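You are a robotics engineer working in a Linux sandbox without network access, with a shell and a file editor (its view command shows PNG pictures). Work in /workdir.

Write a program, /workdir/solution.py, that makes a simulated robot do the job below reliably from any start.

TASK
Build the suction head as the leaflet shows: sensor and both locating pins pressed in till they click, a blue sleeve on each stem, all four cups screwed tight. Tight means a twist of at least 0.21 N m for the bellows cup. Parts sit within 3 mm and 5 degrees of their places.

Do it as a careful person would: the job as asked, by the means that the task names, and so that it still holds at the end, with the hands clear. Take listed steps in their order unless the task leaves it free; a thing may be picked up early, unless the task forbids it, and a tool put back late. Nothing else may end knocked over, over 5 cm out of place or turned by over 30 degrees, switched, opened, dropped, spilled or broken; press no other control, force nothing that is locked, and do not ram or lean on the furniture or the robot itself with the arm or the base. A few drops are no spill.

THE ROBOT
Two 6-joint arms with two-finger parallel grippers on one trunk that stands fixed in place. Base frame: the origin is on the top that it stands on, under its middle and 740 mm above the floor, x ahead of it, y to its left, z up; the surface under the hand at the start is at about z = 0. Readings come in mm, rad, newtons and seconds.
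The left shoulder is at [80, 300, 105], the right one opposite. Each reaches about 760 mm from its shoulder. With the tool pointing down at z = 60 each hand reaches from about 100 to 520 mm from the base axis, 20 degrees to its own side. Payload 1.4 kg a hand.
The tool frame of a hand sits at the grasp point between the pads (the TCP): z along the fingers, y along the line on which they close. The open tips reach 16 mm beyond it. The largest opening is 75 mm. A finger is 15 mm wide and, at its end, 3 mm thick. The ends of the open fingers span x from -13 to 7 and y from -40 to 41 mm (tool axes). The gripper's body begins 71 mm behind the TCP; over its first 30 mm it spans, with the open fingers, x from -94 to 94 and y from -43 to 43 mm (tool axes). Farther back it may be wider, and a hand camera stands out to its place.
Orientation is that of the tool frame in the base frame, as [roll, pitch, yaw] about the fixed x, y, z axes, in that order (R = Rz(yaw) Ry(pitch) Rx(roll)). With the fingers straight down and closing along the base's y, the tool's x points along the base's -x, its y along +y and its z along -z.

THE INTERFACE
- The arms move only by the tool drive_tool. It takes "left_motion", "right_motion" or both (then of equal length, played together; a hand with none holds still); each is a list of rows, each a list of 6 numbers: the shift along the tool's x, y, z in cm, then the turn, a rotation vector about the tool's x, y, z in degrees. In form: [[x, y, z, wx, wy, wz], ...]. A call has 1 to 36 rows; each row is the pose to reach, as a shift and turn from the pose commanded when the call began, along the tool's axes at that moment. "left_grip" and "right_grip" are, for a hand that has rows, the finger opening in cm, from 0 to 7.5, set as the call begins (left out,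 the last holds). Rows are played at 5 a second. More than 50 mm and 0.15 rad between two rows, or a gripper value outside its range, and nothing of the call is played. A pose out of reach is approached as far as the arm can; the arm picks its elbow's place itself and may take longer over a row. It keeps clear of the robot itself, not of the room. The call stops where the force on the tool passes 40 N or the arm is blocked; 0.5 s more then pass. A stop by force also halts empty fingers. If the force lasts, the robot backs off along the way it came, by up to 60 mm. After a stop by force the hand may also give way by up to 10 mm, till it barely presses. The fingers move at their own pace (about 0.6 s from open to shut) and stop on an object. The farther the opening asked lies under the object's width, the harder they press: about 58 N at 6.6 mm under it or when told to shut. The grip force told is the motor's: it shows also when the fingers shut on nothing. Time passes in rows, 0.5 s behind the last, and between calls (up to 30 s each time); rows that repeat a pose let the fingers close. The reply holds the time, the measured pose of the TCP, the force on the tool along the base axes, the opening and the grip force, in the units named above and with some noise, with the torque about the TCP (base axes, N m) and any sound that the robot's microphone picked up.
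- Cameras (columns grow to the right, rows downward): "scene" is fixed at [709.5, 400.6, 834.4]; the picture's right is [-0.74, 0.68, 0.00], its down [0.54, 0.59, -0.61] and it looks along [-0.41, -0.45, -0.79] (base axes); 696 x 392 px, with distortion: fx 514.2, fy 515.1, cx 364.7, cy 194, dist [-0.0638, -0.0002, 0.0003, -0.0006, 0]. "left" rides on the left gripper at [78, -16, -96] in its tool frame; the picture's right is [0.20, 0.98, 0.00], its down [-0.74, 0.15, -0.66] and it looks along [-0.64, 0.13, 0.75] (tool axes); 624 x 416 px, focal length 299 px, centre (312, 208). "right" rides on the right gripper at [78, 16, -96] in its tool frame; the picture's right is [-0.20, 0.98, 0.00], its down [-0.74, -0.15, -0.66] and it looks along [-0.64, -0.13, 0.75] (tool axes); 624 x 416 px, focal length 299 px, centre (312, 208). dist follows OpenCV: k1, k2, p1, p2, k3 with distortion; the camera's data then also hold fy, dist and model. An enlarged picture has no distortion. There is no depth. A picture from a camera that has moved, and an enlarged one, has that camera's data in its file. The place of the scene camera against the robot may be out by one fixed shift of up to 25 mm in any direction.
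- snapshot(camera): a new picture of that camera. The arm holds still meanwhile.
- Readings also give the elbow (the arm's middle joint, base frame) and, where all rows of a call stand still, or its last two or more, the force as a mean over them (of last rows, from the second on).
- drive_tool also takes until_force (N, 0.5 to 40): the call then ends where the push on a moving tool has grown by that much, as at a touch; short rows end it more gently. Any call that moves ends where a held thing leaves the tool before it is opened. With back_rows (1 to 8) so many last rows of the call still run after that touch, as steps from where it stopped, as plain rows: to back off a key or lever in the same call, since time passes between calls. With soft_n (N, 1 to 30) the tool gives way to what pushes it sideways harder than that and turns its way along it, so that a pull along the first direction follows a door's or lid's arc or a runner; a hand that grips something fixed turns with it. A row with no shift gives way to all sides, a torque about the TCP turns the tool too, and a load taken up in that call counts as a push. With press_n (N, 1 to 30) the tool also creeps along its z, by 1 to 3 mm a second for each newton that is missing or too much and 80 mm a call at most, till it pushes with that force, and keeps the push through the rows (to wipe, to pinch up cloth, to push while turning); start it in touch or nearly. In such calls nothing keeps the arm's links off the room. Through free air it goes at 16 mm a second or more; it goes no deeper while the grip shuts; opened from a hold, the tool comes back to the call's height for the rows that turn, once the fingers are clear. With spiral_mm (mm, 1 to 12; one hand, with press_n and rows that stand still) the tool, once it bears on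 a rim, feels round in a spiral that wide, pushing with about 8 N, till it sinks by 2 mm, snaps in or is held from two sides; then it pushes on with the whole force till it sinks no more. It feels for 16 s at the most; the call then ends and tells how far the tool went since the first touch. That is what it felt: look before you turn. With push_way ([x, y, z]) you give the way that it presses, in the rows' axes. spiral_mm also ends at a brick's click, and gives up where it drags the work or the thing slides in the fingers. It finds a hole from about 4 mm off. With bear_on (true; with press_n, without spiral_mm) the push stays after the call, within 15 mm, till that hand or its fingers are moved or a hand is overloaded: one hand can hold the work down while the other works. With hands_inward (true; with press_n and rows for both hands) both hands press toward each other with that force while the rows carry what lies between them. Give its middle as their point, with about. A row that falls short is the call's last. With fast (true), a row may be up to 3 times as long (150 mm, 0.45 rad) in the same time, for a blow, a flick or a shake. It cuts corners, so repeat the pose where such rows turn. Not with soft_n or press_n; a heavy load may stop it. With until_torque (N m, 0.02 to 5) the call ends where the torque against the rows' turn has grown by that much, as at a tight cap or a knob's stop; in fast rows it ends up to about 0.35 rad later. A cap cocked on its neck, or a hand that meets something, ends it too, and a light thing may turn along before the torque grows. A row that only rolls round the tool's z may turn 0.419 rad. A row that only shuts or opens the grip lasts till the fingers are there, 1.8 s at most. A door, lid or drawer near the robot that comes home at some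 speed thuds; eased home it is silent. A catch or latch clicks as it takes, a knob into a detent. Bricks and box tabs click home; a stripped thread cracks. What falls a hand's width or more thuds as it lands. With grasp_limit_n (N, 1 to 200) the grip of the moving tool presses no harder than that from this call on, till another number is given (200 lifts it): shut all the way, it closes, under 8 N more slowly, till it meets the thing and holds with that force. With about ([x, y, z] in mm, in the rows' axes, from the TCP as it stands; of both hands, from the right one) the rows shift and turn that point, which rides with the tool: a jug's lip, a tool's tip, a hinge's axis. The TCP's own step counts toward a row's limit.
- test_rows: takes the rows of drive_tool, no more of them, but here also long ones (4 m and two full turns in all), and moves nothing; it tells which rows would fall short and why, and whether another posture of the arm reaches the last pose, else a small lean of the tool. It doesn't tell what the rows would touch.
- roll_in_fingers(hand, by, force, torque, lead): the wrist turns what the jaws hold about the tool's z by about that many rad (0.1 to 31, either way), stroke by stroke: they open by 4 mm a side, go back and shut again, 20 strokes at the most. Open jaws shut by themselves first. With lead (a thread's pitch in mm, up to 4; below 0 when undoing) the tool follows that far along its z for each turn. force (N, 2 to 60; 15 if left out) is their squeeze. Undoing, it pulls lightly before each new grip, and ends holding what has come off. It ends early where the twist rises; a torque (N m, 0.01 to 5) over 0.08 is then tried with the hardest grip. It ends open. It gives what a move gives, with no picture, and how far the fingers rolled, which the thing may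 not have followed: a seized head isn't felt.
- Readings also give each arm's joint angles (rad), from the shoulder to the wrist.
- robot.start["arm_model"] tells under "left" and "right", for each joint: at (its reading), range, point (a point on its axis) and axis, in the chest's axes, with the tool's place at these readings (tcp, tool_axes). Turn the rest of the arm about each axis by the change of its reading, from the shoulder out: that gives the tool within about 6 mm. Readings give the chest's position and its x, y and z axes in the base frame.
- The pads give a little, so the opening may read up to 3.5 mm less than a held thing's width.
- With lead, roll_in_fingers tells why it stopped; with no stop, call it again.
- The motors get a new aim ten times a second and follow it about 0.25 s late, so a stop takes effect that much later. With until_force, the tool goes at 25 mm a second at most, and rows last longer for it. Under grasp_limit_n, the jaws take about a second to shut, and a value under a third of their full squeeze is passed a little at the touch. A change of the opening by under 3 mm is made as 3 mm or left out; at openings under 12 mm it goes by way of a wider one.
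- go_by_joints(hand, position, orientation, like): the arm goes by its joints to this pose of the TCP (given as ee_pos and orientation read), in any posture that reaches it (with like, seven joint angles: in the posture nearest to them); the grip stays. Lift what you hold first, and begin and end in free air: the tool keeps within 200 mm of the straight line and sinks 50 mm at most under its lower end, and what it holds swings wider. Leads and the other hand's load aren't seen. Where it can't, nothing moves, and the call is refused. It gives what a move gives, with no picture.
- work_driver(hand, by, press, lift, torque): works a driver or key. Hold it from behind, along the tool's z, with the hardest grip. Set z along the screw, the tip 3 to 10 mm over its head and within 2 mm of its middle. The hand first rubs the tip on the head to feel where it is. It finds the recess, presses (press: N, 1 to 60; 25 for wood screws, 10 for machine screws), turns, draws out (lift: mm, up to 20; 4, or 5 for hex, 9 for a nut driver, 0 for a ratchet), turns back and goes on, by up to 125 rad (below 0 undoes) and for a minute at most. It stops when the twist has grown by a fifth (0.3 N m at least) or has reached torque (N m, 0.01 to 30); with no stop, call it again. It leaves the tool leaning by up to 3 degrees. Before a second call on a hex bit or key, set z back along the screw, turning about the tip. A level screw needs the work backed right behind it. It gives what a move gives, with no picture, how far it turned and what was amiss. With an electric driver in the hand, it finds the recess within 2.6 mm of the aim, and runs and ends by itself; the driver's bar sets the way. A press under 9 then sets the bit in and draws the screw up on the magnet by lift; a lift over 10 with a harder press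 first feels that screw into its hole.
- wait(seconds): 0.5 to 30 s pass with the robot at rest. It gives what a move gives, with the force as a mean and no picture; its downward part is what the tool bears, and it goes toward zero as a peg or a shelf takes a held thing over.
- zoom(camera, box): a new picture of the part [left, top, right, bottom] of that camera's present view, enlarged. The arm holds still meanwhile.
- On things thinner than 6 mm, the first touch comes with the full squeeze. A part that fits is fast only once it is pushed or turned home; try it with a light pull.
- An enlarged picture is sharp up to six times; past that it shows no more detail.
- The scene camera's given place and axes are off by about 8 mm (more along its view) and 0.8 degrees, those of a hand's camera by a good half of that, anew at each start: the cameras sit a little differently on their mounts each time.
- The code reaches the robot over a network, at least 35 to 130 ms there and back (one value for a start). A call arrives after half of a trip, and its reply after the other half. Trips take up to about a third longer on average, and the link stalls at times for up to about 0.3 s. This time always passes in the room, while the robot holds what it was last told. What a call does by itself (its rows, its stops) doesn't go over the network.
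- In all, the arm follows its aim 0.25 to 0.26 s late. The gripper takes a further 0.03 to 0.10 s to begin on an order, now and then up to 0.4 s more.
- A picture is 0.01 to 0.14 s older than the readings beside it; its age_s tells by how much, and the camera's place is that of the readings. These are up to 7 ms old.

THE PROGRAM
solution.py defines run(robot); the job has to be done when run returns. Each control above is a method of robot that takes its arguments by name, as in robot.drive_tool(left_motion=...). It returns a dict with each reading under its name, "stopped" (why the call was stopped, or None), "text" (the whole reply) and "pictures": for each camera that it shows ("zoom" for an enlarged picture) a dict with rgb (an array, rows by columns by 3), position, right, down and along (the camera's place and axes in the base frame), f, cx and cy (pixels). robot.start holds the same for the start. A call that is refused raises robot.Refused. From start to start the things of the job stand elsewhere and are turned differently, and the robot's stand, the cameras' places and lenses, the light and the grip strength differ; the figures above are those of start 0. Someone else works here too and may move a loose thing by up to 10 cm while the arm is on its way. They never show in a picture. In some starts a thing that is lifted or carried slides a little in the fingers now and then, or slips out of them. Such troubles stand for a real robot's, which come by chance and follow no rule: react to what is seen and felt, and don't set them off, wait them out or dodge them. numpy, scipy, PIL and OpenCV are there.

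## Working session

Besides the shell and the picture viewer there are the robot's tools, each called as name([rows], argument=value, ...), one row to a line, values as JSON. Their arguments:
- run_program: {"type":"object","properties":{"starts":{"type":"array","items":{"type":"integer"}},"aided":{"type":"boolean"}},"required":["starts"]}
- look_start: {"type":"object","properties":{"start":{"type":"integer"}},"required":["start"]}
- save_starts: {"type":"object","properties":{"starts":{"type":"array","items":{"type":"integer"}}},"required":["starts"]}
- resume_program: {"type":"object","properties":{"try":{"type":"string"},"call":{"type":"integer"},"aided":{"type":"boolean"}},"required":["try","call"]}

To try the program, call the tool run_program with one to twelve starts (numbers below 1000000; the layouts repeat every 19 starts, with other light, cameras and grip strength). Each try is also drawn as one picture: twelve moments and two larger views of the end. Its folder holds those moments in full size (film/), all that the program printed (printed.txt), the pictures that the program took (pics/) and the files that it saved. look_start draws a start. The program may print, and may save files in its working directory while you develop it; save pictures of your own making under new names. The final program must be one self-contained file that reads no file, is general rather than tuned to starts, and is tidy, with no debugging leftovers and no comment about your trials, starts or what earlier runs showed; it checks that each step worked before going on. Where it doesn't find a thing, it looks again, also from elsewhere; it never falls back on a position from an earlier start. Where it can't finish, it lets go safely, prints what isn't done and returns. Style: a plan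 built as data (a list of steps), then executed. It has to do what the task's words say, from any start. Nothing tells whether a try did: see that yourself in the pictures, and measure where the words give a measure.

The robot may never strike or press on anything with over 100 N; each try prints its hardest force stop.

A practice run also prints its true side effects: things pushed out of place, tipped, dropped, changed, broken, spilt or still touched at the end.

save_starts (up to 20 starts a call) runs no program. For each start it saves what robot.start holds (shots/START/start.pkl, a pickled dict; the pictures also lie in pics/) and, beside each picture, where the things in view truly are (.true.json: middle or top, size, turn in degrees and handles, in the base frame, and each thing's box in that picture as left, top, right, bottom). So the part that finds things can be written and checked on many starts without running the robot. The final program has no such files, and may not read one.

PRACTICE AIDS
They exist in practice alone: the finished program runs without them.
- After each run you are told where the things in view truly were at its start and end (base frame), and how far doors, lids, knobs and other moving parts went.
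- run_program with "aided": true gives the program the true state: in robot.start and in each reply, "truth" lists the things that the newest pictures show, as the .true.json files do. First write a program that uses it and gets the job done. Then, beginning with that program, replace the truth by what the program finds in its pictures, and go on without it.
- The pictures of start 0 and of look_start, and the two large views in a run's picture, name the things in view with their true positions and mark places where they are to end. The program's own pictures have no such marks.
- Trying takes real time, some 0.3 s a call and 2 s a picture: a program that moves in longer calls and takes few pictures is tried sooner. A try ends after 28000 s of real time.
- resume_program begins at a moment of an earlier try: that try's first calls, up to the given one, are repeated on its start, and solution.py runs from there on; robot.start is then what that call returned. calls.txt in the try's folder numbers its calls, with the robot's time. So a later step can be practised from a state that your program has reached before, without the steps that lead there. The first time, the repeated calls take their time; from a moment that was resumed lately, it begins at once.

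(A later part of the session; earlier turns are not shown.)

```bash
cd /workdir && cat src/h_work.py
```

```text
# ---------------------------------------------------------------- the robot at the bench

FLOOR = 62.0
HOVER = 3.0
PLAY = 9.0
REGRIP_COST = 20.0
LEANS = np.array([0, 10, 20, 28, 36, 43, -14]) * DEG
GRIP_POINT = np.array([1.0, 0, 11.0])


def grip_for(kind, lean):
    """The pose in the tool's frame of a standing part that is taken with this lean."""
    axes = hand_axes(0, lean)
    return inverse(pose(UP * (kind.hold + 4 * abs(np.sin(lean))) - axes @ GRIP_POINT, axes))


def perch(swing):
    """A high, drawn-in posture from which the hand camera overlooks the bench."""
    return np.array([swing, -0.1, 1.75, 1.3, 0, 0])


class Cell:
    """Both arms and the bench: getting about, looking round and measuring."""

    def __init__(self, robot):
        self.robot, self.bench = robot, Bench()
        self.arms = [Arm(robot, hand) for hand in BASES]
        self.homes = {arm: perch(arm.read[0]) for arm in self.arms}
        self.scene_fault = np.eye(4)
        self.busy = None

    # -- getting about

    def obstacles(self, arm, without=None):
        found = self.bench.obstacles(without)
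        for other in self.arms:
            if other is not arm:
                balls = other.balls(self.homes[other] if other is self.busy else None)
                found.balls = np.vstack([found.balls, balls[balls[:, 3] > 9]])
        return found

    def load(self, arm):
        return arm.carried(max(arm.width, arm.opening), arm.held and arm.held.kind, arm.grip)

    def rise(self, arm, height=None):
        """Lifts the hand by the height, or until it and what it holds are over the things on the table."""
        if height is None:
            balls = self.load(arm)
            height = FLOOR + 12 - (apply(arm.tool @ inverse(arm.end), balls[:, :3])[:, 2] - balls[:, 3]).min()
        heights = np.linspace(0, height, 2 + int(abs(height) / 8))[1:]
        while height > 1 and len(heights):
            path = arm.column(arm.tool, heights, straight=-8)
            if path is not None:
                return arm.follow(path, step=12)
            heights = heights[:-1]

    def go(self, arm, goal, opening=None):
        """Moves through free air."""
        if self.busy not in (None, arm):
            idle, self.busy = self.busy, None
            self.go(idle, self.homes[idle])
        self.busy = arm
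        self.rise(arm)
        obstacles, balls = self.obstacles(arm), self.load(arm)
        if opening is not None and opening > arm.width:
            balls = np.vstack([balls, arm.carried(opening)])
        for wanted in (22, 10):
            way = find_way(lambda q: obstacles.clearance(arm, q, balls, FLOOR), arm.posture, goal, wanted)
            if way is not None:
                return arm.follow(way[1:], opening=opening)
        raise Setback(f"the {arm.hand} arm finds no free way")

    def perches(self, arm):
        ahead = bearing(self.bench.plate[:3, 3] - BASES[arm.hand])
        postures = [perch(np.clip(ahead + k * 0.62, -1.7, 1.7)) for k in (-2, -1, 0, 1, 2)]
        gaps = self.obstacles(arm).clearance(arm, np.array(postures), self.load(arm), FLOOR)
        return [posture for posture, gap in zip(postures, gaps) if gap > 25] or [self.homes[arm]]

    # -- looking round

    def block_robot(self, view, arms, grow):
        view.block_balls(MAST, grow - 10)
        for arm in self.arms:
            view.block(patch(38 + grow, 102 + grow, 0, 70) + BASES[arm.hand] * (1, 1, 0))
        for arm in arms:
            view.block_balls(arm.balls(), grow)

    def scene_view(self, picture=None):
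        view = View(picture or self.robot.snapshot(camera="scene")["pictures"]["scene"])
        view.camera = view.told @ self.scene_fault
        self.block_robot(view, self.arms, 5)
        return view

    def hand_views(self, arm, *boxes):
        views = arm.look(*boxes)
        for view in views:
            self.block_robot(view, [other for other in self.arms if other is not arm], 8)
        return views

    def survey_from_above(self):
        self.bench.survey(self.scene_view(), 7.0, wide=True)

    def survey_by_hand(self, arm, view):
        if arm.held:
            view.block(apply(arm.tool @ arm.grip, arm.held.kind.shape.hull() * 1.2))
        self.bench.survey(view, 5.0 if arm.sightings else 20.0)

    def search(self, wanted):
        """Looks over the bench from more and more places until wanted() gives something; returns that, or None."""
        for arm in sorted(self.arms, key=lambda a: a is not self.busy):
            for posture in self.perches(arm):
                self.go(arm, posture)
                self.survey_from_above()
                self.survey_by_hand(arm, self.hand_views(arm)[0])
                found = wanted()
                if found:
                    return found
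        return None

    def get_ready(self):
        """Finds the plate, calibrates the arm nearer to it and the scene camera, and surveys the bench."""
        view = self.scene_view(self.robot.start["pictures"]["scene"])
        for arm in self.arms * 2:
            if self.bench.find_plate(view, Colours(view)):
                break
            arm.follow([self.homes[arm]])
            view = self.scene_view()
        else:
            raise Setback("the plate and the leaflet are not to be seen")
        main, other = sorted(self.arms, key=lambda arm: norm(self.bench.plate[:3, 3] - BASES[arm.hand]))
        guess = self.bench.plate
        self.go(other, self.homes[other])
        self.calibrate(main)
        self.bench.doubt = 0.0
        self.step_aside(main)
        self.calibrate_scene_camera(guess)
        self.survey_from_above()

    def step_aside(self, arm):
        """Perches the arm where it hides least of the plate and its surroundings from the scene camera."""
        def hidden(posture):
            view = View(self.robot.start["pictures"]["scene"])
            view.block_balls(arm.balls(posture), 10)
            return sum(view.read(view.blocked, apply(self.bench.plate, points)).mean()
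                       for points in (patch(100, 65, 0, 20), patch(350, 180, -40, 35)))

        self.go(arm, min(self.perches(arm), key=hidden))

    def calibrate_scene_camera(self, guess):
        """Finds the scene camera's true pose from the plate, which it had shown at the guess."""
        plate, whole = self.bench.plate, self.scene_view()
        pixels = whole.pixels(whole.local(apply(guess, PLATE.hull() * 1.25)))
        box = np.clip([*pixels.min(0), *pixels.max(0)], 0, np.tile(whole.size, 2)).astype(int).tolist()
        close = self.scene_view(self.robot.zoom(camera="scene", box=box)["pictures"]["zoom"])
        x = np.r_[(plate - guess)[:3, 3] @ whole.told[:3, :3], 0, 0, 0]
        self.scene_fault, spread = small_pose(x), np.array([14, 14, 14, 0.008, 0.008, 0.008])

        def place_of(y):
            return inverse(whole.told @ small_pose(y)) @ plate

        x = fit_edges([whole], PLATE, place_of, x, np.zeros(6), spread, (3, 3, 2)).x
        fit = fit_edges([close], PLATE, place_of, x, np.zeros(6), spread, (6, 4, 3, 2))
        log('scene', fit.x[:3], fit.x[3:] / DEG, fit.share)  #DEV
        if fit.share > 0.4:
            self.scene_fault = small_pose(fit.x)

    # -- measuring

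    def calibration_postures(self, arm, count):
        """Postures that show the plate and differ from each other as much as they can."""
        centre, postures = self.bench.plate[:3, 3], []
        ahead = bearing(centre - BASES[arm.hand])
        for heading, lean, back, height in itertools.product(
                ahead + np.arange(-90, 91, 30) * DEG, (0, 0.2, 0.4), (30, 90, 150, 220), (70, 105)):
            tool = pose(centre - turn("z", heading)[:, 0] * back + UP * height, hand_axes(heading, lean))
            seen, posture = unit(apply(inverse(tool @ arm.mount), centre)), arm.posture_for(tool)
            if posture is not None and abs(seen[0]) < 0.3 and -0.42 < seen[1] < -0.08:
                postures.append(posture)
        if not postures:
            raise Setback(f"the {arm.hand} hand cannot get a view of the plate")
        postures = np.array(postures)
        gaps = self.obstacles(arm).clearance(arm, postures, arm.carried(OPEN), FLOOR)
        postures, chosen = postures[gaps >= min(15, np.median(gaps))], []
        away = -travel(postures, np.median(postures, 0))
        for _ in range(count):
            chosen.append(postures[away.argmax()])
            away = np.min([travel(postures, posture) for posture in chosen], 0)
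        return chosen

    def calibrate(self, arm):
        """Shows the plate to the hand camera from several postures."""
        for posture in self.calibration_postures(arm, 12):
            self.go(arm, posture, OPEN)
            views = self.hand_views(arm)
            if arm.mount_fits:
                self.sight_plate(arm, views, rough=len(arm.sightings) < 3)
            if len(arm.sightings) >= 5:
                return
        if len(arm.sightings) < 3:
            raise Setback(f"the {arm.hand} hand's camera does not make out the plate")

    def sight_plate(self, arm, views, rough=False):
        """The plate's pose as these views show it, or None. It also goes into the arm's calibration."""
        expected = inverse(views[0].camera) @ self.bench.plate
        screens = [(arm.held.kind.shape, inverse(self.bench.plate) @ arm.tool @ arm.grip)] if arm.held else []
        shape = Group([(PLATE, np.eye(4))] + self.bench.fixtures(), screens)
        x, spread = np.zeros(6), np.array([20, 20, 12, 0.05, 0.05, 0.06] if rough else [3, 3, 2, 0.01, 0.01, 0.01])

        def place_of(y):
            return expected @ small_pose(y)

        if rough:
            x = find_edges([views[0].coarse(views[0].orange(), 3)], PLATE, place_of, x, spread,
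                           grid((45, 3), (45, 3), (14, 7), 0, 0, (0.12, 0.04)), (5, 4, 3, 2)).x
            fit = fit_edges(views[:1], shape, place_of, x, np.zeros(6), spread, (6, 4, 3, 2))
        else:
            fit = find_edges(views[:1], shape, place_of, x, spread, grid((6, 1), (6, 1), (3, 3), 0, 0, 0), (4, 3, 2), keep=2)
        fit = fit_edges(views, shape, place_of, fit.x, np.zeros(6), spread, (2, 1.5))
        log('  plate', fit.x[:3], fit.x[3:] / DEG, fit.share, fit.count, show=(views, shape, fit))  #DEV
        if fit.share < (0.7 if rough else 0.5) or fit.count < 60:
            return None
        seen = views[0].camera @ fit.place
        if not arm.held or len(arm.sightings) < 14:
            arm.sightings.append((arm.read, fit.place))
            alone = not any(other.sightings for other in self.arms if other is not arm)
            found = arm.calibrate(self.bench.plate, (30, 30, 0.1) if alone else (1, 1, 0.004))
            self.bench.plate = found if alone else self.bench.plate
            for view in views:
                view.camera = arm.tool @ arm.mount
            seen = views[0].camera @ fit.place
        return seen

    def sight_part(self, arm, part):
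        """Measures where a loose part stands; tells whether it was made out."""
        shape, bench = part.kind.shape, self.bench
        views = self.hand_views(arm, arm.box_round(apply(part.place, shape.hull()), 12 + 2 * part.doubt))
        back, reach = inverse(views[0].camera), 4 + 2.5 * part.doubt
        if part.slot is not None:
            holder = shifted(bench.holder, UP * (HOLDER_TOP - bench.holder[2, 3]))
            stock = [p for p in bench.parts if p.slot is not None]
            group = Group([(HOLDER, np.eye(4))] + [(p.kind.shape, pose((p.slot, 0, -HOLDER_DEPTH))) for p in stock],
                          bench.screens(bench.holder, stock))
            fit = find_edges(views[:1], group, lambda x: back @ holder @ flat_pose(x[0], x[1], x[3], x[2]),
                             np.zeros(4), np.array([reach, reach, 1.2, 0.08]),
                             grid((reach, 1), (reach, 1), (3, 3), (0.012 * part.doubt, 0.02)),
                             shows=lambda points: apply(views[0].camera, points)[:, 2] > 0)
            log('  holder', fit.x, fit.share, fit.count, show=(views, group, fit))  #DEV
            if fit.share < 0.4:
                return self.lost_sight(arm, views[0])
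            bench.set_holder(views[0].camera @ fit.place, 2.0)
            reach = 2.0
        low = HOLDER_TOP + 1 if part.slot is not None else -9
        shape = Group([(shape, np.eye(4))], bench.screens(part.place, [part]))
        place = part.place if part.slot is not None else shifted(part.place, -UP * part.place[2, 3])
        fit = find_edges(views, shape, lambda x: back @ shifted(place, x), np.zeros(3),
                         np.array([reach, reach, 0.6]), grid((reach, 0.6), (reach, 0.6), (2, 2)),
                         shows=lambda points: apply(views[0].camera, points)[:, 2] > low)
        log('  part', part.kind.name, part.place[:3, 3], fit.x, fit.share, fit.count, show=(views, shape, fit))  #DEV
        if fit.share < 0.5 or fit.count < 30:
            return self.lost_sight(arm, views[0])
        DUMP.setdefault('parts', []).append((arm.hand, part.kind.name, arm.read, fit.place, views[0].camera))  #DEV
        part.place, part.doubt = views[0].camera @ fit.place, 1.0
        self.survey_by_hand(arm, views[0])
        return True

    def lost_sight(self, arm, view):
        self.survey_by_hand(arm, view)
        return False

    def sight_grip(self, arm, views):
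        """Measures how the part sits in the fingers."""
        def shows(points):
            x, y, z = apply(arm.mount, points).T
            return (np.abs(y) < arm.width / 2 - 1.5) | (z > Fingers.TIP + 2) | (z < -8)

        def place_of(x):
            return inverse(arm.mount) @ arm.taken_with @ hold @ small_pose(np.r_[x, 0]) @ inverse(hold)

        shape, hold = arm.held.kind.shape, pose(UP * arm.held.kind.hold)
        hidden = [view.blocked for view in views]
        for view in views:
            view.blocked = np.zeros_like(view.blocked)
        fit = find_edges(views[::-1], shape, place_of, np.zeros(5), np.array([0.6, 0.25, 0.6, 0.003, 0.005]),
                         grid((2, 0.5), 0, (2, 0.5), 0, 0), shows=shows, keep=2)
        slid = find_edges(views[::-1], shape, place_of, np.zeros(5), np.array([5, 0.3, 8, 0.005, 0.08]),
                          grid((8, 0.7), 0, (16, 0.7), 0, (0.2, 0.04)), shows=shows, keep=4)
        for view, blocked in zip(views, hidden):
            view.blocked = blocked
        log('  grip', fit.x[:3], fit.x[3:] / DEG, fit.share, fit.count, '|', slid.x[:3], slid.x[3:] / DEG, slid.share, show=(views, shape, fit))  #DEV
        if slid.share > max(fit.share + 0.08, 0.5):
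            log('! slid', slid.x[:3], slid.x[3:] / DEG, fit.share, slid.share, show=(views, shape, slid))  #DEV
            fit, arm.taken_with = slid, arm.mount @ slid.place
        if fit.share < 0.45:
            return False
        arm.grip = arm.mount @ fit.place
        return True
```

```bash
cd /workdir && cat src/i_job.py
```

```text
# ---------------------------------------------------------------- taking parts and setting them down

@dataclass
class Grasp:
    """A way to hold a part: its pose in the tool's frame, and the heading that it then has on the bench."""
    cost: float
    arm: Arm
    part: Part
    grip: np.ndarray
    heading: float
    opening: float

    def place(self):
        return pose(self.part.place[:3, 3], turn("z", self.heading))

    def tool(self):
        return self.place() @ inverse(self.grip)

    def path(self):
        """Postures from the grasp up to the one over it from which the part is measured; or None."""
        clear = self.clear()
        over = max(FLOOR + 14 + Fingers.TIP - self.tool()[2, 3], clear + 3)
        return self.arm.column(self.tool(), (0, clear / 2, clear, (clear + over) / 2, over), straight=clear - 2)

    def clear(self):
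        """How far the hand has to rise for its fingertips to be over the part."""
        return self.part.place[2, 3] + self.part.kind.shape.height + 6 - apply(self.tool(), (0, 0, Fingers.TIP))[2]


def strain(gap, posture):
    """How awkward a posture is that keeps this gap."""
    return 12 / max(gap, 0.5) + 10 * max(0.15 - leeway(posture), 0) + 0.15 * abs(posture[5])


def headings_at(arm, position, step):
    """Headings of the hand at a position, in the order in which a screw is turned in."""
    return bearing(position - BASES[arm.hand]) - np.arange(-120, 121, step) * DEG


def is_in_sight(arm, posture, part, obstacles):
    eye = (arm.tool_in(posture) @ arm.mount)[:3, 3]
    return obstacles.distance(np.linspace(part.middle, eye, 20)[1:], 20.0).min() > 0


class Handling(Cell):
    """Choosing parts, taking them and setting them down."""

    def best_grasp(self, arm, part, grip):
        """The easiest way to hold the part with this grip where it is, or None."""
        options, obstacles = [], self.obstacles(arm, part)
        for heading in headings_at(arm, part.place[:3, 3], 12):
            path = Grasp(0.0, arm, part, grip, heading, 0.0).path()
            for play in (14, 8) if path is not None else ():
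                gap = obstacles.clearance(arm, np.array(path), arm.carried(part.kind.width + play)).min()
                if gap > 2:
                    blind = [not is_in_sight(arm, posture, part, obstacles) for posture in (path[2], path[-1])]
                    cost = strain(gap, path[0]) + 6 / play + 4 * blind[0] + 12 * blind[1]
                    options.append(Grasp(cost, arm, part, grip, heading, part.kind.width + play))
        return min(options, key=lambda grasp: grasp.cost, default=None)

    def seat_strains(self, arm, step, grip, headings):
        """How awkward it is at each heading to fit a part held thus; infinite where it can't be done."""
        kind, obstacles = step.kind, self.obstacles(arm, step.seat)
        position, balls = apply(self.bench.plate, (*step.seat, kind.home)), arm.carried(kind.width + PLAY)
        rise, strains = kind.mouth - kind.home + HOVER + 6, []
        for heading in headings:
            tool = pose(position, turn("z", heading)) @ inverse(grip)
            path = arm.column(tool, (0, rise, rise + 25), straight=rise)
            gap = -1 if path is None else obstacles.clearance(arm, np.array(path), balls[balls[:, 3] > 2.5]).min()
            strains.append(strain(gap, path[1]) if gap > 3 else np.inf)
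        return np.array(strains)

    def best_heading(self, arm, step, grip):
        """The cost of fitting a part held thus, the heading to do it at, and how far the hand can turn from it."""
        headings = headings_at(arm, apply(self.bench.plate, (*step.seat, 0)), 8)
        strains = self.seat_strains(arm, step, grip, headings)
        if step.kind is not CUPS:
            return strains.min(), headings[strains.argmin()], 0.0
        spans = [(first, last) for first, last in itertools.combinations(range(len(headings)), 2)
                 if 4 <= last - first <= 18]
        costs = [strains[first:last + 1].max() + 30 / (last - first) for first, last in spans]
        first, last = spans[int(np.argmin(costs))]
        return min(costs), headings[first], headings[first] - headings[last]

    def choose(self, step, parts):
        """The best grasp on one of the parts for the step, or None; it may call for setting the part down."""
        options = []
        for arm in self.arms:
            near = [part for part in parts if norm((part.middle - BASES[arm.hand])[:2]) < 720]
            for lean in LEANS if near else ():
                grip = grip_for(step.kind, lean)
                fitting = min(self.best_heading(arm, step, grip)[0], REGRIP_COST)
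                least = fitting + 10 * abs(lean) + 4 * (not arm.sightings)
                for part in near if least < min((option.cost for option in options), default=np.inf) else ():
                    grasp = self.best_grasp(arm, part, grip)
                    if grasp is not None:
                        grasp.cost += least + 3 * part.failures
                        options.append(grasp)
        return min(options, key=lambda grasp: grasp.cost, default=None)

    def fetch(self, step):
        """The arm that holds a part for the step in a way that lets it be fitted."""
        def choice():
            return self.choose(step, [part for part in self.bench.parts if part.kind is step.kind])

        for _ in range(3):
            if not (self.busy and self.busy.held):
                self.survey_from_above()
                grasp = choice() or self.search(choice)
                if grasp is None:
                    raise Setback(f"no {step.kind.name} is to be found within reach")
                self.take(grasp)
            if self.best_heading(self.busy, step, self.busy.grip)[0] < np.inf:
                return self.busy
            self.set_down(self.busy, step)
        raise Setback(f"the {step.kind.name} cannot be held so as to fit it")

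    def take(self, grasp):
        """Measures the part from above, comes down round it, and lifts it."""
        arm, part, name = grasp.arm, grasp.part, grasp.part.kind.name
        log(name, arm.hand, part.place[:3, 3].round(), 'lean', round(np.arcsin(-grasp.grip[0, 2]) / DEG), 'heading', round(grasp.heading / DEG), 'cost', grasp.cost)  #DEV
        if not arm.sightings:
            self.calibrate(arm)
        part.failures += 1
        self.go(arm, self.free_path(grasp)[-1], grasp.opening)
        if not self.sight_part(arm, part) and not (part in self.bench.parts and self.sight_part(arm, part)):
            raise Setback(f"the {name} is not where it was")
        self.poise(grasp)
        self.free_path(grasp)
        arm.follow([arm.reach(shifted(grasp.tool(), UP * height)) for height in np.linspace(grasp.clear() - 6, 0, 5)], step=6)
        log('  down', (arm.tool - grasp.tool())[:3, 3], arm.force)  #DEV
        if (arm.tool - grasp.tool())[2, 3] > 4:
            raise Setback(f"the fingers do not get down round the {name}")
        arm.set_fingers(0)
        log('  closed', arm.width, arm.force)  #DEV
        if not arm.holds(part.kind):
            arm.set_fingers(grasp.opening)
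            raise Setback(f"the fingers did not close on the {name}")
        grip = inverse(arm.tool) @ grasp.place()
        arm.held, arm.grip = part, shifted(grip, (0, -apply(grip, UP * part.kind.hold)[1], 0))
        arm.taken_with = arm.grip
        self.bench.parts.remove(part)
        self.bench.ground.append(part.place[:2, 3])
        self.rise(arm)

    def free_path(self, grasp):
        """The grasp's path, if it is still free as the bench is known now."""
        arm, path = grasp.arm, grasp.path()
        obstacles = self.obstacles(arm, grasp.part)
        if path is None or obstacles.clearance(arm, np.array(path), arm.carried(grasp.opening)).min() < 1:
            raise Setback(f"the way to the {grasp.part.kind.name}'s place is not free")
        return path

    def poise(self, grasp):
        """Corrects the hand's place until the open fingers stand just over the part."""
        arm, part = grasp.arm, grasp.part
        for attempt in range(5):
            self.free_path(grasp)
            arm.ease_onto(shifted(grasp.tool(), UP * (grasp.clear() - 2)))
            if is_in_sight(arm, arm.posture, part, self.obstacles(arm, part)) and not self.sight_part(arm, part):
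                raise Setback(f"the {part.kind.name} is no longer under the fingers")
            log('  poised', (arm.tool - grasp.tool())[:3, 3] - UP * (grasp.clear() - 2))  #DEV
            if norm((grasp.tool() - arm.tool)[:2, 3]) < 1.5 + 0.3 * attempt:
                return
        raise Setback(f"the hand does not come to rest over the {part.kind.name}")

    def free_spots(self, arm):
        """Places on the table with room round them, those in easy reach of both this arm and the plate first."""
        bench = self.bench
        fitter = min(BASES.values(), key=lambda base: norm(bench.plate[:3, 3] - base))
        table = cv2.convexHull(np.float32(bench.ground + [bench.plate[:2, 3]] + [p.middle[:2] for p in bench.parts]))
        spots = apply(bench.plate, patch(360, 210, -PLATE_TOP, 30))
        room = self.obstacles(arm).distance(spots + 10 * UP, 90.0)
        inside = np.array([cv2.pointPolygonTest(table, tuple(spot[:2]), True) for spot in spots])
        cost = np.abs(norm(spots - fitter) - 370) + 0.3 * norm(spots - BASES[arm.hand]) - 2 * room
        return [spots[k] for k in cost.argsort() if room[k] > 45 and inside[k] > 0]

    def set_down(self, arm, step=None):
        """Stands the held part on the table, where it can be taken with a better grip for the step."""
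        kind = arm.held.kind
        for spot in self.free_spots(arm)[:60]:
            part = Part(kind, pose(spot), 2.0, failures=arm.held.failures - 1)
            grasp = self.best_grasp(arm, part, arm.grip)
            again = step and grasp and self.choose(step, [part])
            if grasp and (step is None or again and again.cost < REGRIP_COST + 3 * part.failures):
                break
        else:
            raise Setback(f"there is no place to set the {kind.name} down")
        log('set down', spot, grasp.heading / DEG)  #DEV
        self.go(arm, grasp.path()[-1])
        views = self.hand_views(arm, arm.box_round(apply(arm.tool @ arm.grip, kind.shape.hull())))
        self.survey_by_hand(arm, views[0])
        if self.sight_grip(arm, views):
            grasp.grip = arm.grip
        self.free_path(grasp)
        arm.ease_onto(shifted(grasp.tool(), 8 * UP))
        self.lower(arm, part.place, 0.5, force=2.5)
        part.place = pose((arm.tool @ arm.grip)[:3, 3] * (1, 1, 0))
        self.let_go(arm)
        self.bench.parts.append(part)
        self.rise(arm)

    def depth(self, arm, mouth):
        """How far the foot of the held part is under a pose."""
        return -(inverse(mouth) @ arm.tool @ arm.grip)[2, 3]

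    def lower(self, arm, mouth, depth, force=0.0):
        """Leads the part's foot so deep under the pose, and bears on it with a force."""
        way, down = depth - self.depth(arm, mouth), -mouth[:3, 2]
        path = [arm.reach(shifted(arm.tool, down * part)) for part in np.linspace(0, way, 2 + int(abs(way) / 6))[1:]]
        arm.follow(path, step=3, push=arm.lead_for(arm.grip[:3, 3], down * force))
        log('  lowered', depth, force, (inverse(mouth) @ arm.tool @ arm.grip)[:3, 3], (inverse(mouth) @ arm.tool @ arm.grip)[:2, 2] / DEG, arm.force, arm.heard)  #DEV

    def let_go(self, arm):
        arm.relax()
        arm.set_fingers(arm.held.kind.width + PLAY)
        arm.held = None
```

```bash
cd /workdir && cat src/j_fit.py src/k_run.py
```

```text
# ---------------------------------------------------------------- fitting parts

PITCH = 1.25
TWIST = 0.47
CUP_TRAVEL = 4.0


class Job(Handling):
    """The steps of the work."""

    def measure_at_seat(self, arm, step):
        """The pose of the seat's mouth; what the hand holds is measured afresh in the same pictures."""
        points = apply(self.bench.plate, patch(10, 10, 0, 20) + (*step.seat, 0))
        views = self.hand_views(arm, arm.box_round(np.vstack([points, apply(arm.tool @ arm.grip, step.kind.shape.hull())])))
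        if arm.held and not self.sight_grip(arm, views):
            raise Setback(f"the {step.kind.name} is not made out in the fingers")
        plate = self.sight_plate(arm, views)
        if plate is None:
            raise Setback("the plate is not made out")
        return plate @ pose((*step.seat, step.kind.mouth))

    def go_over_seat(self, arm, step, heading, opening=None):
        position = apply(self.bench.plate, (*step.seat, step.kind.mouth + HOVER))
        self.go(arm, arm.column(pose(position, turn("z", heading)) @ inverse(arm.grip), [25], straight=6)[0], opening)

    def line_up(self, arm, step, offset):
        """Brings the held part to just over its seat, offset along the heading; returns the seat's mouth."""
        cost, heading, _ = self.best_heading(arm, step, arm.grip)
        if cost == np.inf:
            raise Setback(f"the {step.kind.name} cannot be fitted as it is held")
        self.go_over_seat(arm, step, heading)
        for attempt in range(6):
            mouth = shifted(self.measure_at_seat(arm, step), turn("z", heading)[:, 0] * offset)
            foot = inverse(mouth) @ arm.tool @ arm.grip
            log('  foot', foot[:3, 3], foot[:2, 2] / DEG)  #DEV
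            if foot[2, 3] < HOVER + 3 and norm(foot[:2, 3]) < 0.4 + 0.12 * attempt and norm(foot[:2, 2]) < 1.2 * DEG:
                break
            arm.ease_onto(mouth @ flat_pose(0, 0, heading - bearing(mouth[:, 0]), HOVER) @ inverse(arm.grip))
        return mouth

    def enter(self, step):
        """Fetches a part and lowers it until its foot is in the seat; returns the arm and the seat's mouth."""
        arm = self.fetch(step)
        for offset in (0, 0, 1.2, -1.2, 2.4, -2.4):
            mouth = self.line_up(arm, step, offset)
            arm.heard = ""
            self.lower(arm, mouth, 5.0, force=1.0)
            if self.depth(arm, mouth) > 2.5:
                return arm, mouth
            log('missed')  #DEV
            self.withdraw(arm, mouth)
        raise Setback(f"the {step.kind.name} does not enter its seat")

    def withdraw(self, arm, mouth):
        self.lower(arm, mouth, -8.0)
        arm.relax()

    def leave(self, arm, step):
        self.let_go(arm)
        self.bench.built[step.kind, step.seat] = step.kind.home + CUP_TRAVEL * (step.kind is CUPS)
        self.rise(arm, step.kind.shape.height - step.kind.hold + 12)

    def press_in(self, step):
        """Presses a part into its hole, harder and harder, until it clicks."""
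        arm, mouth = self.enter(step)
        for force in (2, 6, 10, 15, 20, 25, 30):
            self.lower(arm, mouth, -step.kind.home, force)
            if "snap" in arm.heard or "click" in arm.heard:
                return self.leave(arm, step)
        self.withdraw(arm, mouth)
        raise Setback(f"the {step.kind.name} does not click")

    def slide_on(self, step):
        """Slides a sleeve down its stem to the plate."""
        arm, mouth = self.enter(step)
        self.lower(arm, mouth, step.kind.mouth - 3)
        for force in (1, 3, 6):
            self.lower(arm, mouth, step.kind.mouth, force)
            if self.depth(arm, mouth) > step.kind.mouth - 1.5:
                return self.leave(arm, step)
        self.withdraw(arm, mouth)
        raise Setback("the sleeve does not go down its stem")

    def start_on_thread(self, step):
        """Sets a cup on its stem and gives it a first turn."""
        arm, mouth = self.enter(step)
        _, heading, span = self.best_heading(arm, step, arm.grip)
        try:
            self.stroke(arm, mouth, heading - span)
        finally:
            if arm.holds(CUPS):
                self.leave(arm, step)

    def round_stem(self, arm, mouth, heading, depth):
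        """The posture in which the hand holds a cup at this heading and depth."""
        return arm.reach(mouth @ flat_pose(0, 0, heading - bearing(mouth[:, 0]), -depth) @ inverse(arm.grip))

    def angle_to(self, arm, heading):
        """How far the hand has to turn inward to get to the heading."""
        return wrapped(bearing((arm.tool @ arm.grip)[:, 0]) - heading - 1.2) + 1.2

    def stroke(self, arm, mouth, last):
        """Turns the cup in until the hand has the last heading; tells whether the twist rose before that."""
        angle, depth = self.angle_to(arm, last), self.depth(arm, mouth)
        path = [self.round_stem(arm, mouth, last + angle - turned, depth + PITCH * turned / (2 * np.pi))
                for turned in np.linspace(0, angle, 2 + int(abs(angle) / 0.16))[1:]]
        try:
            arm.follow(path, push=arm.lead_for(arm.grip[:3, 3], -2 * UP), until_torque=0.35)
        except Stop as stop:
            log('  stop', str(stop)[20:60], self.angle_to(arm, last) / DEG, arm.torque)  #DEV
            if "torque" not in str(stop):
                raise
            return True
        log('  stroke', angle / DEG, (inverse(mouth) @ arm.tool @ arm.grip)[:3, 3], arm.force, arm.torque, arm.width)  #DEV
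        return False

    def snug(self, arm, mouth, last, idle):
        """Turns on in small steps; tells whether the twist got to its mark over the idle one."""
        depth, before = self.depth(arm, mouth), 0.0
        for left in np.arange(self.angle_to(arm, last) - 4 * DEG, -4 * DEG, -4 * DEG)[:8]:
            arm.follow([self.round_stem(arm, mouth, last + left, depth)], push=np.zeros(6))
            twist = arm.torque[2] - idle
            log('  snug', left / DEG, self.angle_to(arm, last) / DEG, twist, arm.force, arm.heard)  #DEV
            if twist > TWIST and before > 0.6 * TWIST:
                return True
            before = twist
        return False

    def tighten(self, step):
        """Screws a started cup home, stroke by stroke, and twists it tight."""
        ways = [(self.best_heading(arm, step, grip_for(CUPS, lean)), arm, lean) for arm in self.arms for lean in LEANS]
        (cost, first, span), arm, lean = min(ways, key=lambda way: way[0][0] + 10 * abs(way[2]) + 4 * (not way[1].sightings))
        if cost == np.inf:
            raise Setback("no hand can get round the cup")
        if not arm.sightings:
            self.calibrate(arm)
        arm.grip, opening = grip_for(CUPS, lean), CUPS.width + PLAY
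        self.go_over_seat(arm, step, first, opening)
        mouth, depth, idle = self.measure_at_seat(arm, step), CUPS.mouth - self.bench.built[CUPS, step.seat], [0.05]
        arm.ease_onto(mouth @ flat_pose(0, 0, first - bearing(mouth[:, 0]), HOVER + 6) @ inverse(arm.grip))
        arm.ease_onto(mouth @ flat_pose(0, 0, first - bearing(mouth[:, 0]), -depth) @ inverse(arm.grip))
        for count in range(int(6 * 2 * np.pi / span)):
            arm.set_fingers(0)
            if not arm.holds(CUPS):
                raise Setback("the fingers did not close on the cup")
            tight = False
            if self.stroke(arm, mouth, first - span):
                tight = self.snug(arm, mouth, first - span, np.clip(np.median(idle), 0, 0.2))
            else:
                idle.append(arm.torque[2])
            turned = span - self.angle_to(arm, first - span)
            depth = min(depth + PITCH * turned / (2 * np.pi), CUPS.mouth - CUPS.home)
            self.bench.built[CUPS, step.seat] = CUPS.mouth - depth
            arm.relax()
            arm.set_fingers(opening)
            if tight:
                log('tight', round(np.degrees(count * span + turned)), 'lean', round(lean / DEG), 'idle', np.median(idle))  #DEV
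                return self.rise(arm, CUP.height)
            arm.follow([self.round_stem(arm, mouth, first - angle, depth) for angle in np.linspace(turned, 0, 12)[1:]])
        raise Setback("the cup does not get tight")

    # -- going on after a setback

    def get_free(self):
        """Opens fingers that hold nothing, and lifts the hand clear."""
        arm = self.busy
        if arm is None:
            return
        if arm.held and not arm.holds(arm.held.kind):
            log('lost', arm.width, arm.heard)  #DEV
            arm.held = None
        if not arm.held and arm.opening == 0:
            arm.relax()
            arm.set_fingers(max(arm.width + PLAY, 30))
        self.rise(arm, 20)

    def carry_out(self, step):
        """Does the step, beginning anew after each setback; the last setback is passed on."""
        for attempts_left in reversed(range(6)):
            try:
                return step.action(self, step)
            except (Setback, self.robot.Refused) as setback:
                log('SETBACK', step.kind.name, step.seat, setback)  #DEV
                self.get_free()
                if not attempts_left:
                    raise

    def finish(self):
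        """Sets down what is still held and takes the hand out of the way."""
        if self.busy is not None:
            if self.busy.held:
                self.set_down(self.busy)
            self.go(self.busy, self.homes[self.busy], OPEN)


# ---------------------------------------------------------------- the plan

@dataclass(frozen=True)
class Step:
    action: object
    kind: Kind
    seat: tuple

    def __str__(self):
        return f"{self.action.__name__.replace('_', ' ')}: {self.kind.name} at {self.seat} on the plate"


PLAN = ([Step(Job.press_in, SENSORS, (0, 0))]
        + [Step(Job.press_in, PINS, (0, y)) for y in (-42, 42)]
        + [Step(Job.slide_on, SLEEVES, seat) for seat in STEM_PLACES]
        + [Step(action, CUPS, seat) for seat in STEM_PLACES for action in (Job.start_on_thread, Job.tighten)])


def run(robot):
    job, undone = Job(robot), list(PLAN)
    try:
        job.get_ready()
        log('plate', job.bench.plate[:3, 3], bearing(job.bench.plate[:, 0]) / DEG, len(job.bench.parts))  #DEV
        while undone:
            job.carry_out(undone[0])
            undone.pop(0)
    except (Setback, robot.Refused) as setback:
        print(f"Stopped: {setback}. Not done:", *undone, sep="\n  ")
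    try:
        job.finish()
    except (Setback, robot.Refused) as setback:
        print(f"The hands could not be cleared: {setback}.")
    if not undone:
        print("The suction head is built.")
```

```bash
cd /workdir && cat src/f_bench.py
```

```text
# ---------------------------------------------------------------- finding things on the bench

class Colours:
    """How much each pixel of a view looks like the mat and like the things on it, 0 to 1."""

    def __init__(self, view):
        self.view = view
        green, blue, light = view.ratio(1, 0), view.ratio(2, 1), np.log(view.smooth + 8)
        mat = (green > 0.2) & (blue < 0.25)
        mat = mat if mat.mean() > 0.01 else green >= np.median(green)
        green = green / max(np.median(green[mat]), 0.25)
        blue, light = blue - np.median(blue[mat]), light - np.median(light[mat], 0)
        self.blue = np.clip((blue - 0.12) / 0.15, 0, 1) * np.clip(light[..., 2] / 0.2 + 2.5, 0, 1)
        self.mat = np.clip((green - 0.3) / 0.3, 0, 1) * (1 - self.blue)
        self.orange = view.orange()
        plain = (1 - self.mat) * (1 - self.blue) * (1 - self.orange)
        self.pale = plain * np.clip(light[..., 0] / 0.4 - 1, 0, 1)
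        self.dark = plain * np.clip(-light[..., 1] / 0.3, 0, 1)

    def shown(self, feature):
        """The feature where nothing known stands in the way, else 0."""
        return feature * (self.view.blocked == 0)

    # A mark is (feature, points of a thing, weight): what the picture has to show at these points.

    def plate_marks(self):
        return [(self.shown(self.orange - self.pale - self.mat), patch(88, 54, PLATE_TOP, 13), 1.0),
                (self.shown(self.orange), patch(102, 68, PLATE_TOP - 6, 9, rim=True), -0.6)]

    def leaflet_marks(self):
        points = patch(200, 138, 0, 17) + (0, BOARD_HEIGHT / 2, 0)
        tint = sum(depth * ((np.abs(points[:, 0] - u) < width / 2) & (np.abs(points[:, 1] - v) < height / 2))
                   for u, v, width, height, depth in DRAWINGS)
        board, mat = apply(BOARD, points).round(3), self.shown(self.mat)
        return [(self.shown(self.orange), board, 6 * (tint - 0.25)), (mat, board, -2.0),
                (mat, patch(200, 0, 0, 20) + (0, -108, 0), 0.15)]

    def holder_marks(self):
        return [(self.shown(self.pale - self.mat), patch(76, 24, HOLDER_TOP, 9), 1.0),
                (self.shown(self.pale - 0.3 * self.mat), patch(92, 40, HOLDER_TOP - 8, 9, rim=True), -0.8)]

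    def part_marks(self, kind):
        if kind is SLEEVES:
            body = np.vstack([ring(7, z, 5)[0] for z in (3, 11, 20)])
            return [(self.shown(self.blue - self.mat), body, 1.0), (self.blue, ring(32, 11, 10)[0], -1.0)]
        body = np.vstack([ring(r, z, 6)[0] for r, z in ((8, 20), (8, 28), (11, 36), (4, 36))])
        around = np.vstack([ring(r, 22, 12)[0] for r in (36, 44)])
        return [(self.shown(self.dark - self.mat), body, 1.0), (0.3 * self.mat - 3 * self.dark, around, 1.0)]


def patch(half_x, half_y, z, step, rim=False):
    """Points that fill a level rectangle, or only its rim."""
    xs, ys = (np.linspace(-half, half, 1 + int(2 * half / step)) for half in (half_x, half_y))
    return np.array([(x, y, z) for x in xs for y in ys if not rim or abs(x) == half_x or abs(y) == half_y])


def placings(view, marks, middle, span, step, yaws):
    """A thing's scores at the flat poses round the middle, as [yaw, x, y], and the steps in x and y."""
    border = int(max(norm(points[:, :2]).max() for _, points, _ in marks) / step) + 1
    steps = np.arange(-int(span / step) - border, int(span / step) + border + 1) * step
    ground = np.stack(np.meshgrid(middle[0] + steps, middle[1] + steps, 0, indexing="ij"), -1)[:, :, 0]
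    size = len(steps) - 2 * border
    scores = np.zeros((len(yaws), size, size), np.float32)
    for feature, points, weight in marks:
        weights = np.broadcast_to(np.float32(weight / len(points)), len(points))
        for z in np.unique(points[:, 2]):
            level, chosen = view.read(feature, ground + UP * z), points[:, 2] == z
            for score, yaw in zip(scores, yaws):
                cells = np.rint(points[chosen] @ turn("z", yaw).T / step).astype(int) + border
                for (i, j, _), share in zip(cells, weights[chosen]):
                    score += share * level[i:i + size, j:j + size]
    return scores, steps[border:-border]


def best_placing(view, marks, middle, span, step, yaws):
    """The flat pose that scores best, refined on a finer grid, and its score."""
    for _ in range(2):
        scores, steps = placings(view, marks, middle, span, step, yaws)
        k, i, j = np.unravel_index(scores.argmax(), scores.shape)
        middle, yaw = (middle[0] + steps[i], middle[1] + steps[j]), yaws[k]
        span, step, yaws = 2 * step, step / 3, yaw + np.linspace(-6, 6, 9) * DEG
    return flat_pose(*middle, yaw), float(scores.max())


def score_at(view, marks, place):
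    return sum(np.mean(view.read(feature, apply(place, points)) * weight) for feature, points, weight in marks)


def peaks(view, marks, middle, span, least):
    """The places of a round thing that score above the least, with their scores, best first."""
    scores, steps = placings(view, marks, middle, span, 3.0, [0.0])
    scores, found = cv2.GaussianBlur(scores[0], (0, 0), 0.8), []
    while scores.max() > least:
        i, j = np.unravel_index(scores.argmax(), scores.shape)
        found.append((np.array([middle[0] + steps[i], middle[1] + steps[j], 0.0]), float(scores.max())))
        cv2.circle(scores, (int(j), int(i)), 8, 0.0, -1)
    return found


# ---------------------------------------------------------------- what is known of the bench

@dataclass(eq=False)
class Part:
    """A part that is not yet built in. Its place is the pose of its foot, off by up to doubt."""
    kind: Kind
    place: np.ndarray
    doubt: float
    slot: float = None
    failures: int = 0

    @property
    def middle(self):
        return apply(self.place, UP * self.kind.shape.height / 2)

    @property
    def lying(self):
        return self.place[2, 2] < 0.7


class Bench:
    """The plate (the pose of its top), the leaflet, the holder and the parts, as last seen."""

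    def __init__(self):
        self.plate = self.leaflet = self.holder = None
        self.parts, self.built = [], {}
        self.ground = [base[:2] for base in BASES.values()]
        self.doubt = 30.0

    def fixtures(self):
        """The turned things on the plate, in its frame."""
        return ([(STEM, pose((*seat, 0))) for seat in STEM_PLACES if (CUPS, seat) not in self.built]
                + [(kind.shape, pose((*seat, height))) for (kind, seat), height in self.built.items()])

    def screens(self, frame, without):
        """What may hide a part from a camera, as shapes with their poses in the frame."""
        things = [(shape, self.plate @ place) for shape, place in [(PLATE_BLOCK, np.eye(4))] + self.fixtures()]
        things += [(part.kind.shape, part.place) for part in self.parts if part not in without]
        return [(shape, inverse(frame) @ place) for shape, place in things if norm((place - frame)[:3, 3]) < 250]

    def set_holder(self, place, doubt):
        if self.holder is None:
            self.parts += [Part(PINS if slot else SENSORS, place, doubt, slot) for slot in HOLDER_SLOTS]
        elif place[:3, 0] @ self.holder[:3, 0] < 0:
            place = place @ flat_pose(0, 0, np.pi)
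        self.holder = place
        for part in self.parts:
            if part.slot is not None:
                part.place, part.doubt = place @ pose((part.slot, 0, -HOLDER_DEPTH)), doubt

    def find_plate(self, view, colours):
        """Finds the plate and the leaflet in a view of the whole bench; tells whether it did."""
        place, score = best_placing(view, colours.plate_marks(), (300, 0), 450, 9, np.arange(0, 180, 6) * DEG)
        self.plate = shifted(place, UP * PLATE_TOP)
        self.block_plate(view)
        facing = [yaw for yaw in np.arange(0, 360, 6) * DEG
                  if (place - view.camera)[:3, 3] @ turn("z", yaw)[:, 1] > -100]
        self.leaflet, leaflet_score = best_placing(view, colours.leaflet_marks(), place[:2, 3], 450, 12, facing)
        if self.plate[:3, 1] @ self.leaflet[:3, 1] < 0:
            self.plate = self.plate @ flat_pose(0, 0, np.pi)
        return score > 0.4 and leaflet_score > 0.2

    def block_plate(self, view):
        view.block(apply(self.plate, np.vstack([PLATE.corners, PLATE.corners - UP * 22])))
        for side in (-1, 1):
            view.block(apply(self.plate, FITTING * (side, 1, 1)))
        for shape, place in self.fixtures():
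            view.block(apply(self.plate @ place, shape.hull()))

    def survey(self, view, doubt, wide=False):
        """Takes in what a view shows; only a wide one shows enough of the leaflet to place it."""
        colours = Colours(view)
        self.block_plate(view)
        if wide:
            self.leaflet = self.followed(view, colours.leaflet_marks(), self.leaflet, 12, 0.3, 0.03)
        view.block(apply(self.leaflet, LEAFLET_CORNERS * (1.04, 1.08, 1.02)))
        self.survey_holder(view, colours, doubt)
        for kind, least in ((SLEEVES, 0.4), (CUPS, 0.7)):
            self.survey_parts(view, colours, kind, least, doubt)

    @staticmethod
    def followed(view, marks, place, step, least, gain):
        """The place of a thing that may have been moved: a new one only if that fits plainly better."""
        yaws = bearing(place[:, 0]) + np.arange(-42, 43, 6) * DEG
        found, score = best_placing(view, marks, place[:2, 3], 130, step, yaws)
        return found if score > max(least, score_at(view, marks, place) + gain) else place

    def survey_holder(self, view, colours, doubt):
        marks = colours.holder_marks()
        if self.holder is None:
            place, score = best_placing(view, marks, self.plate[:2, 3], 450, 6, np.arange(0, 180, 7.5) * DEG)
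            if score < 0.42:
                return
            self.set_holder(shifted(place, UP * HOLDER_TOP), doubt)
        known = flat_pose(*self.holder[:2, 3], bearing(self.holder[:, 0]))
        place = self.followed(view, marks, known, 6, 0.42, 0.15)
        if place is not known:
            self.set_holder(shifted(place, UP * HOLDER_TOP), doubt)
        view.block(apply(self.holder, HOLDER.hull() * 1.05))
        for part in self.parts:
            if part.slot is not None:
                view.block(apply(part.place, part.kind.shape.hull() * (1.4, 1.4, 1.05)))

    def survey_parts(self, view, colours, kind, least, doubt):
        eye, seen = view.camera[:3, 3], []
        for position, _ in peaks(view, colours.part_marks(kind), self.plate[:2, 3], 540, least):
            if eye[2] - kind.shape.height < 0.35 * norm(eye - position) or norm(position) < 58:
                continue
            known = [(norm((p.middle - position)[:2]), p) for p in self.parts if p.kind is kind and p not in seen]
            gap, part = min(known, key=lambda pair: pair[0], default=(np.inf, None))
            if gap > 32:
                part = Part(kind, pose(position), doubt)
                self.parts.append(part)
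            elif doubt < part.doubt or gap > 2.5 * doubt:
                part.place, part.doubt = pose(position), doubt
            seen.append(part)
        bare = colours.shown(colours.mat)
        self.parts = [p for p in self.parts if p.kind is not kind or p in seen
                      or view.read(bare, p.middle + patch(6, 6, 0, 4)).mean() < 0.85]

    def obstacles(self, without=None):
        """What the arms keep off, but for one part or what stands at one seat."""
        found = Obstacles()
        grow = self.doubt
        found.add_box(self.plate, PLATE.half[0] + grow, PLATE.half[1] + grow)
        found.add_box(self.plate, FITTING[:, 0].max() + grow, 8 + grow)
        for shape, place in self.fixtures():
            top = apply(self.plate @ place, UP * shape.height)
            if tuple(place[:2, 3]) != without:
                found.add_post(top, shape.radius + grow, top[2])
        found.add_block(self.leaflet, [(normal, far + 8 + 0.6 * grow) for normal, far in LEAFLET_FACES])
        unseen = (inverse(self.plate) @ self.leaflet)[1, 3] + 100
        found.add_block(self.plate, [((0, -1, 0), -unseen)])
        found.add_block(self.plate, [((-1, 0, 0), -630)])
        if self.holder is not None:
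            found.add_box(self.holder, *HOLDER.half)
        for part in self.parts:
            if part is not without:
                shape = part.kind.shape
                radius, top = np.hypot(shape.radius, part.lying * shape.height / 2), part.middle[2] * 2
                found.add_post(part.middle, radius + part.doubt / 2, top if part.lying else part.place[2, 3] + shape.height)
        found.add_post((0, 0), 45, 110)
        found.balls = MAST[:9]
        return found
```

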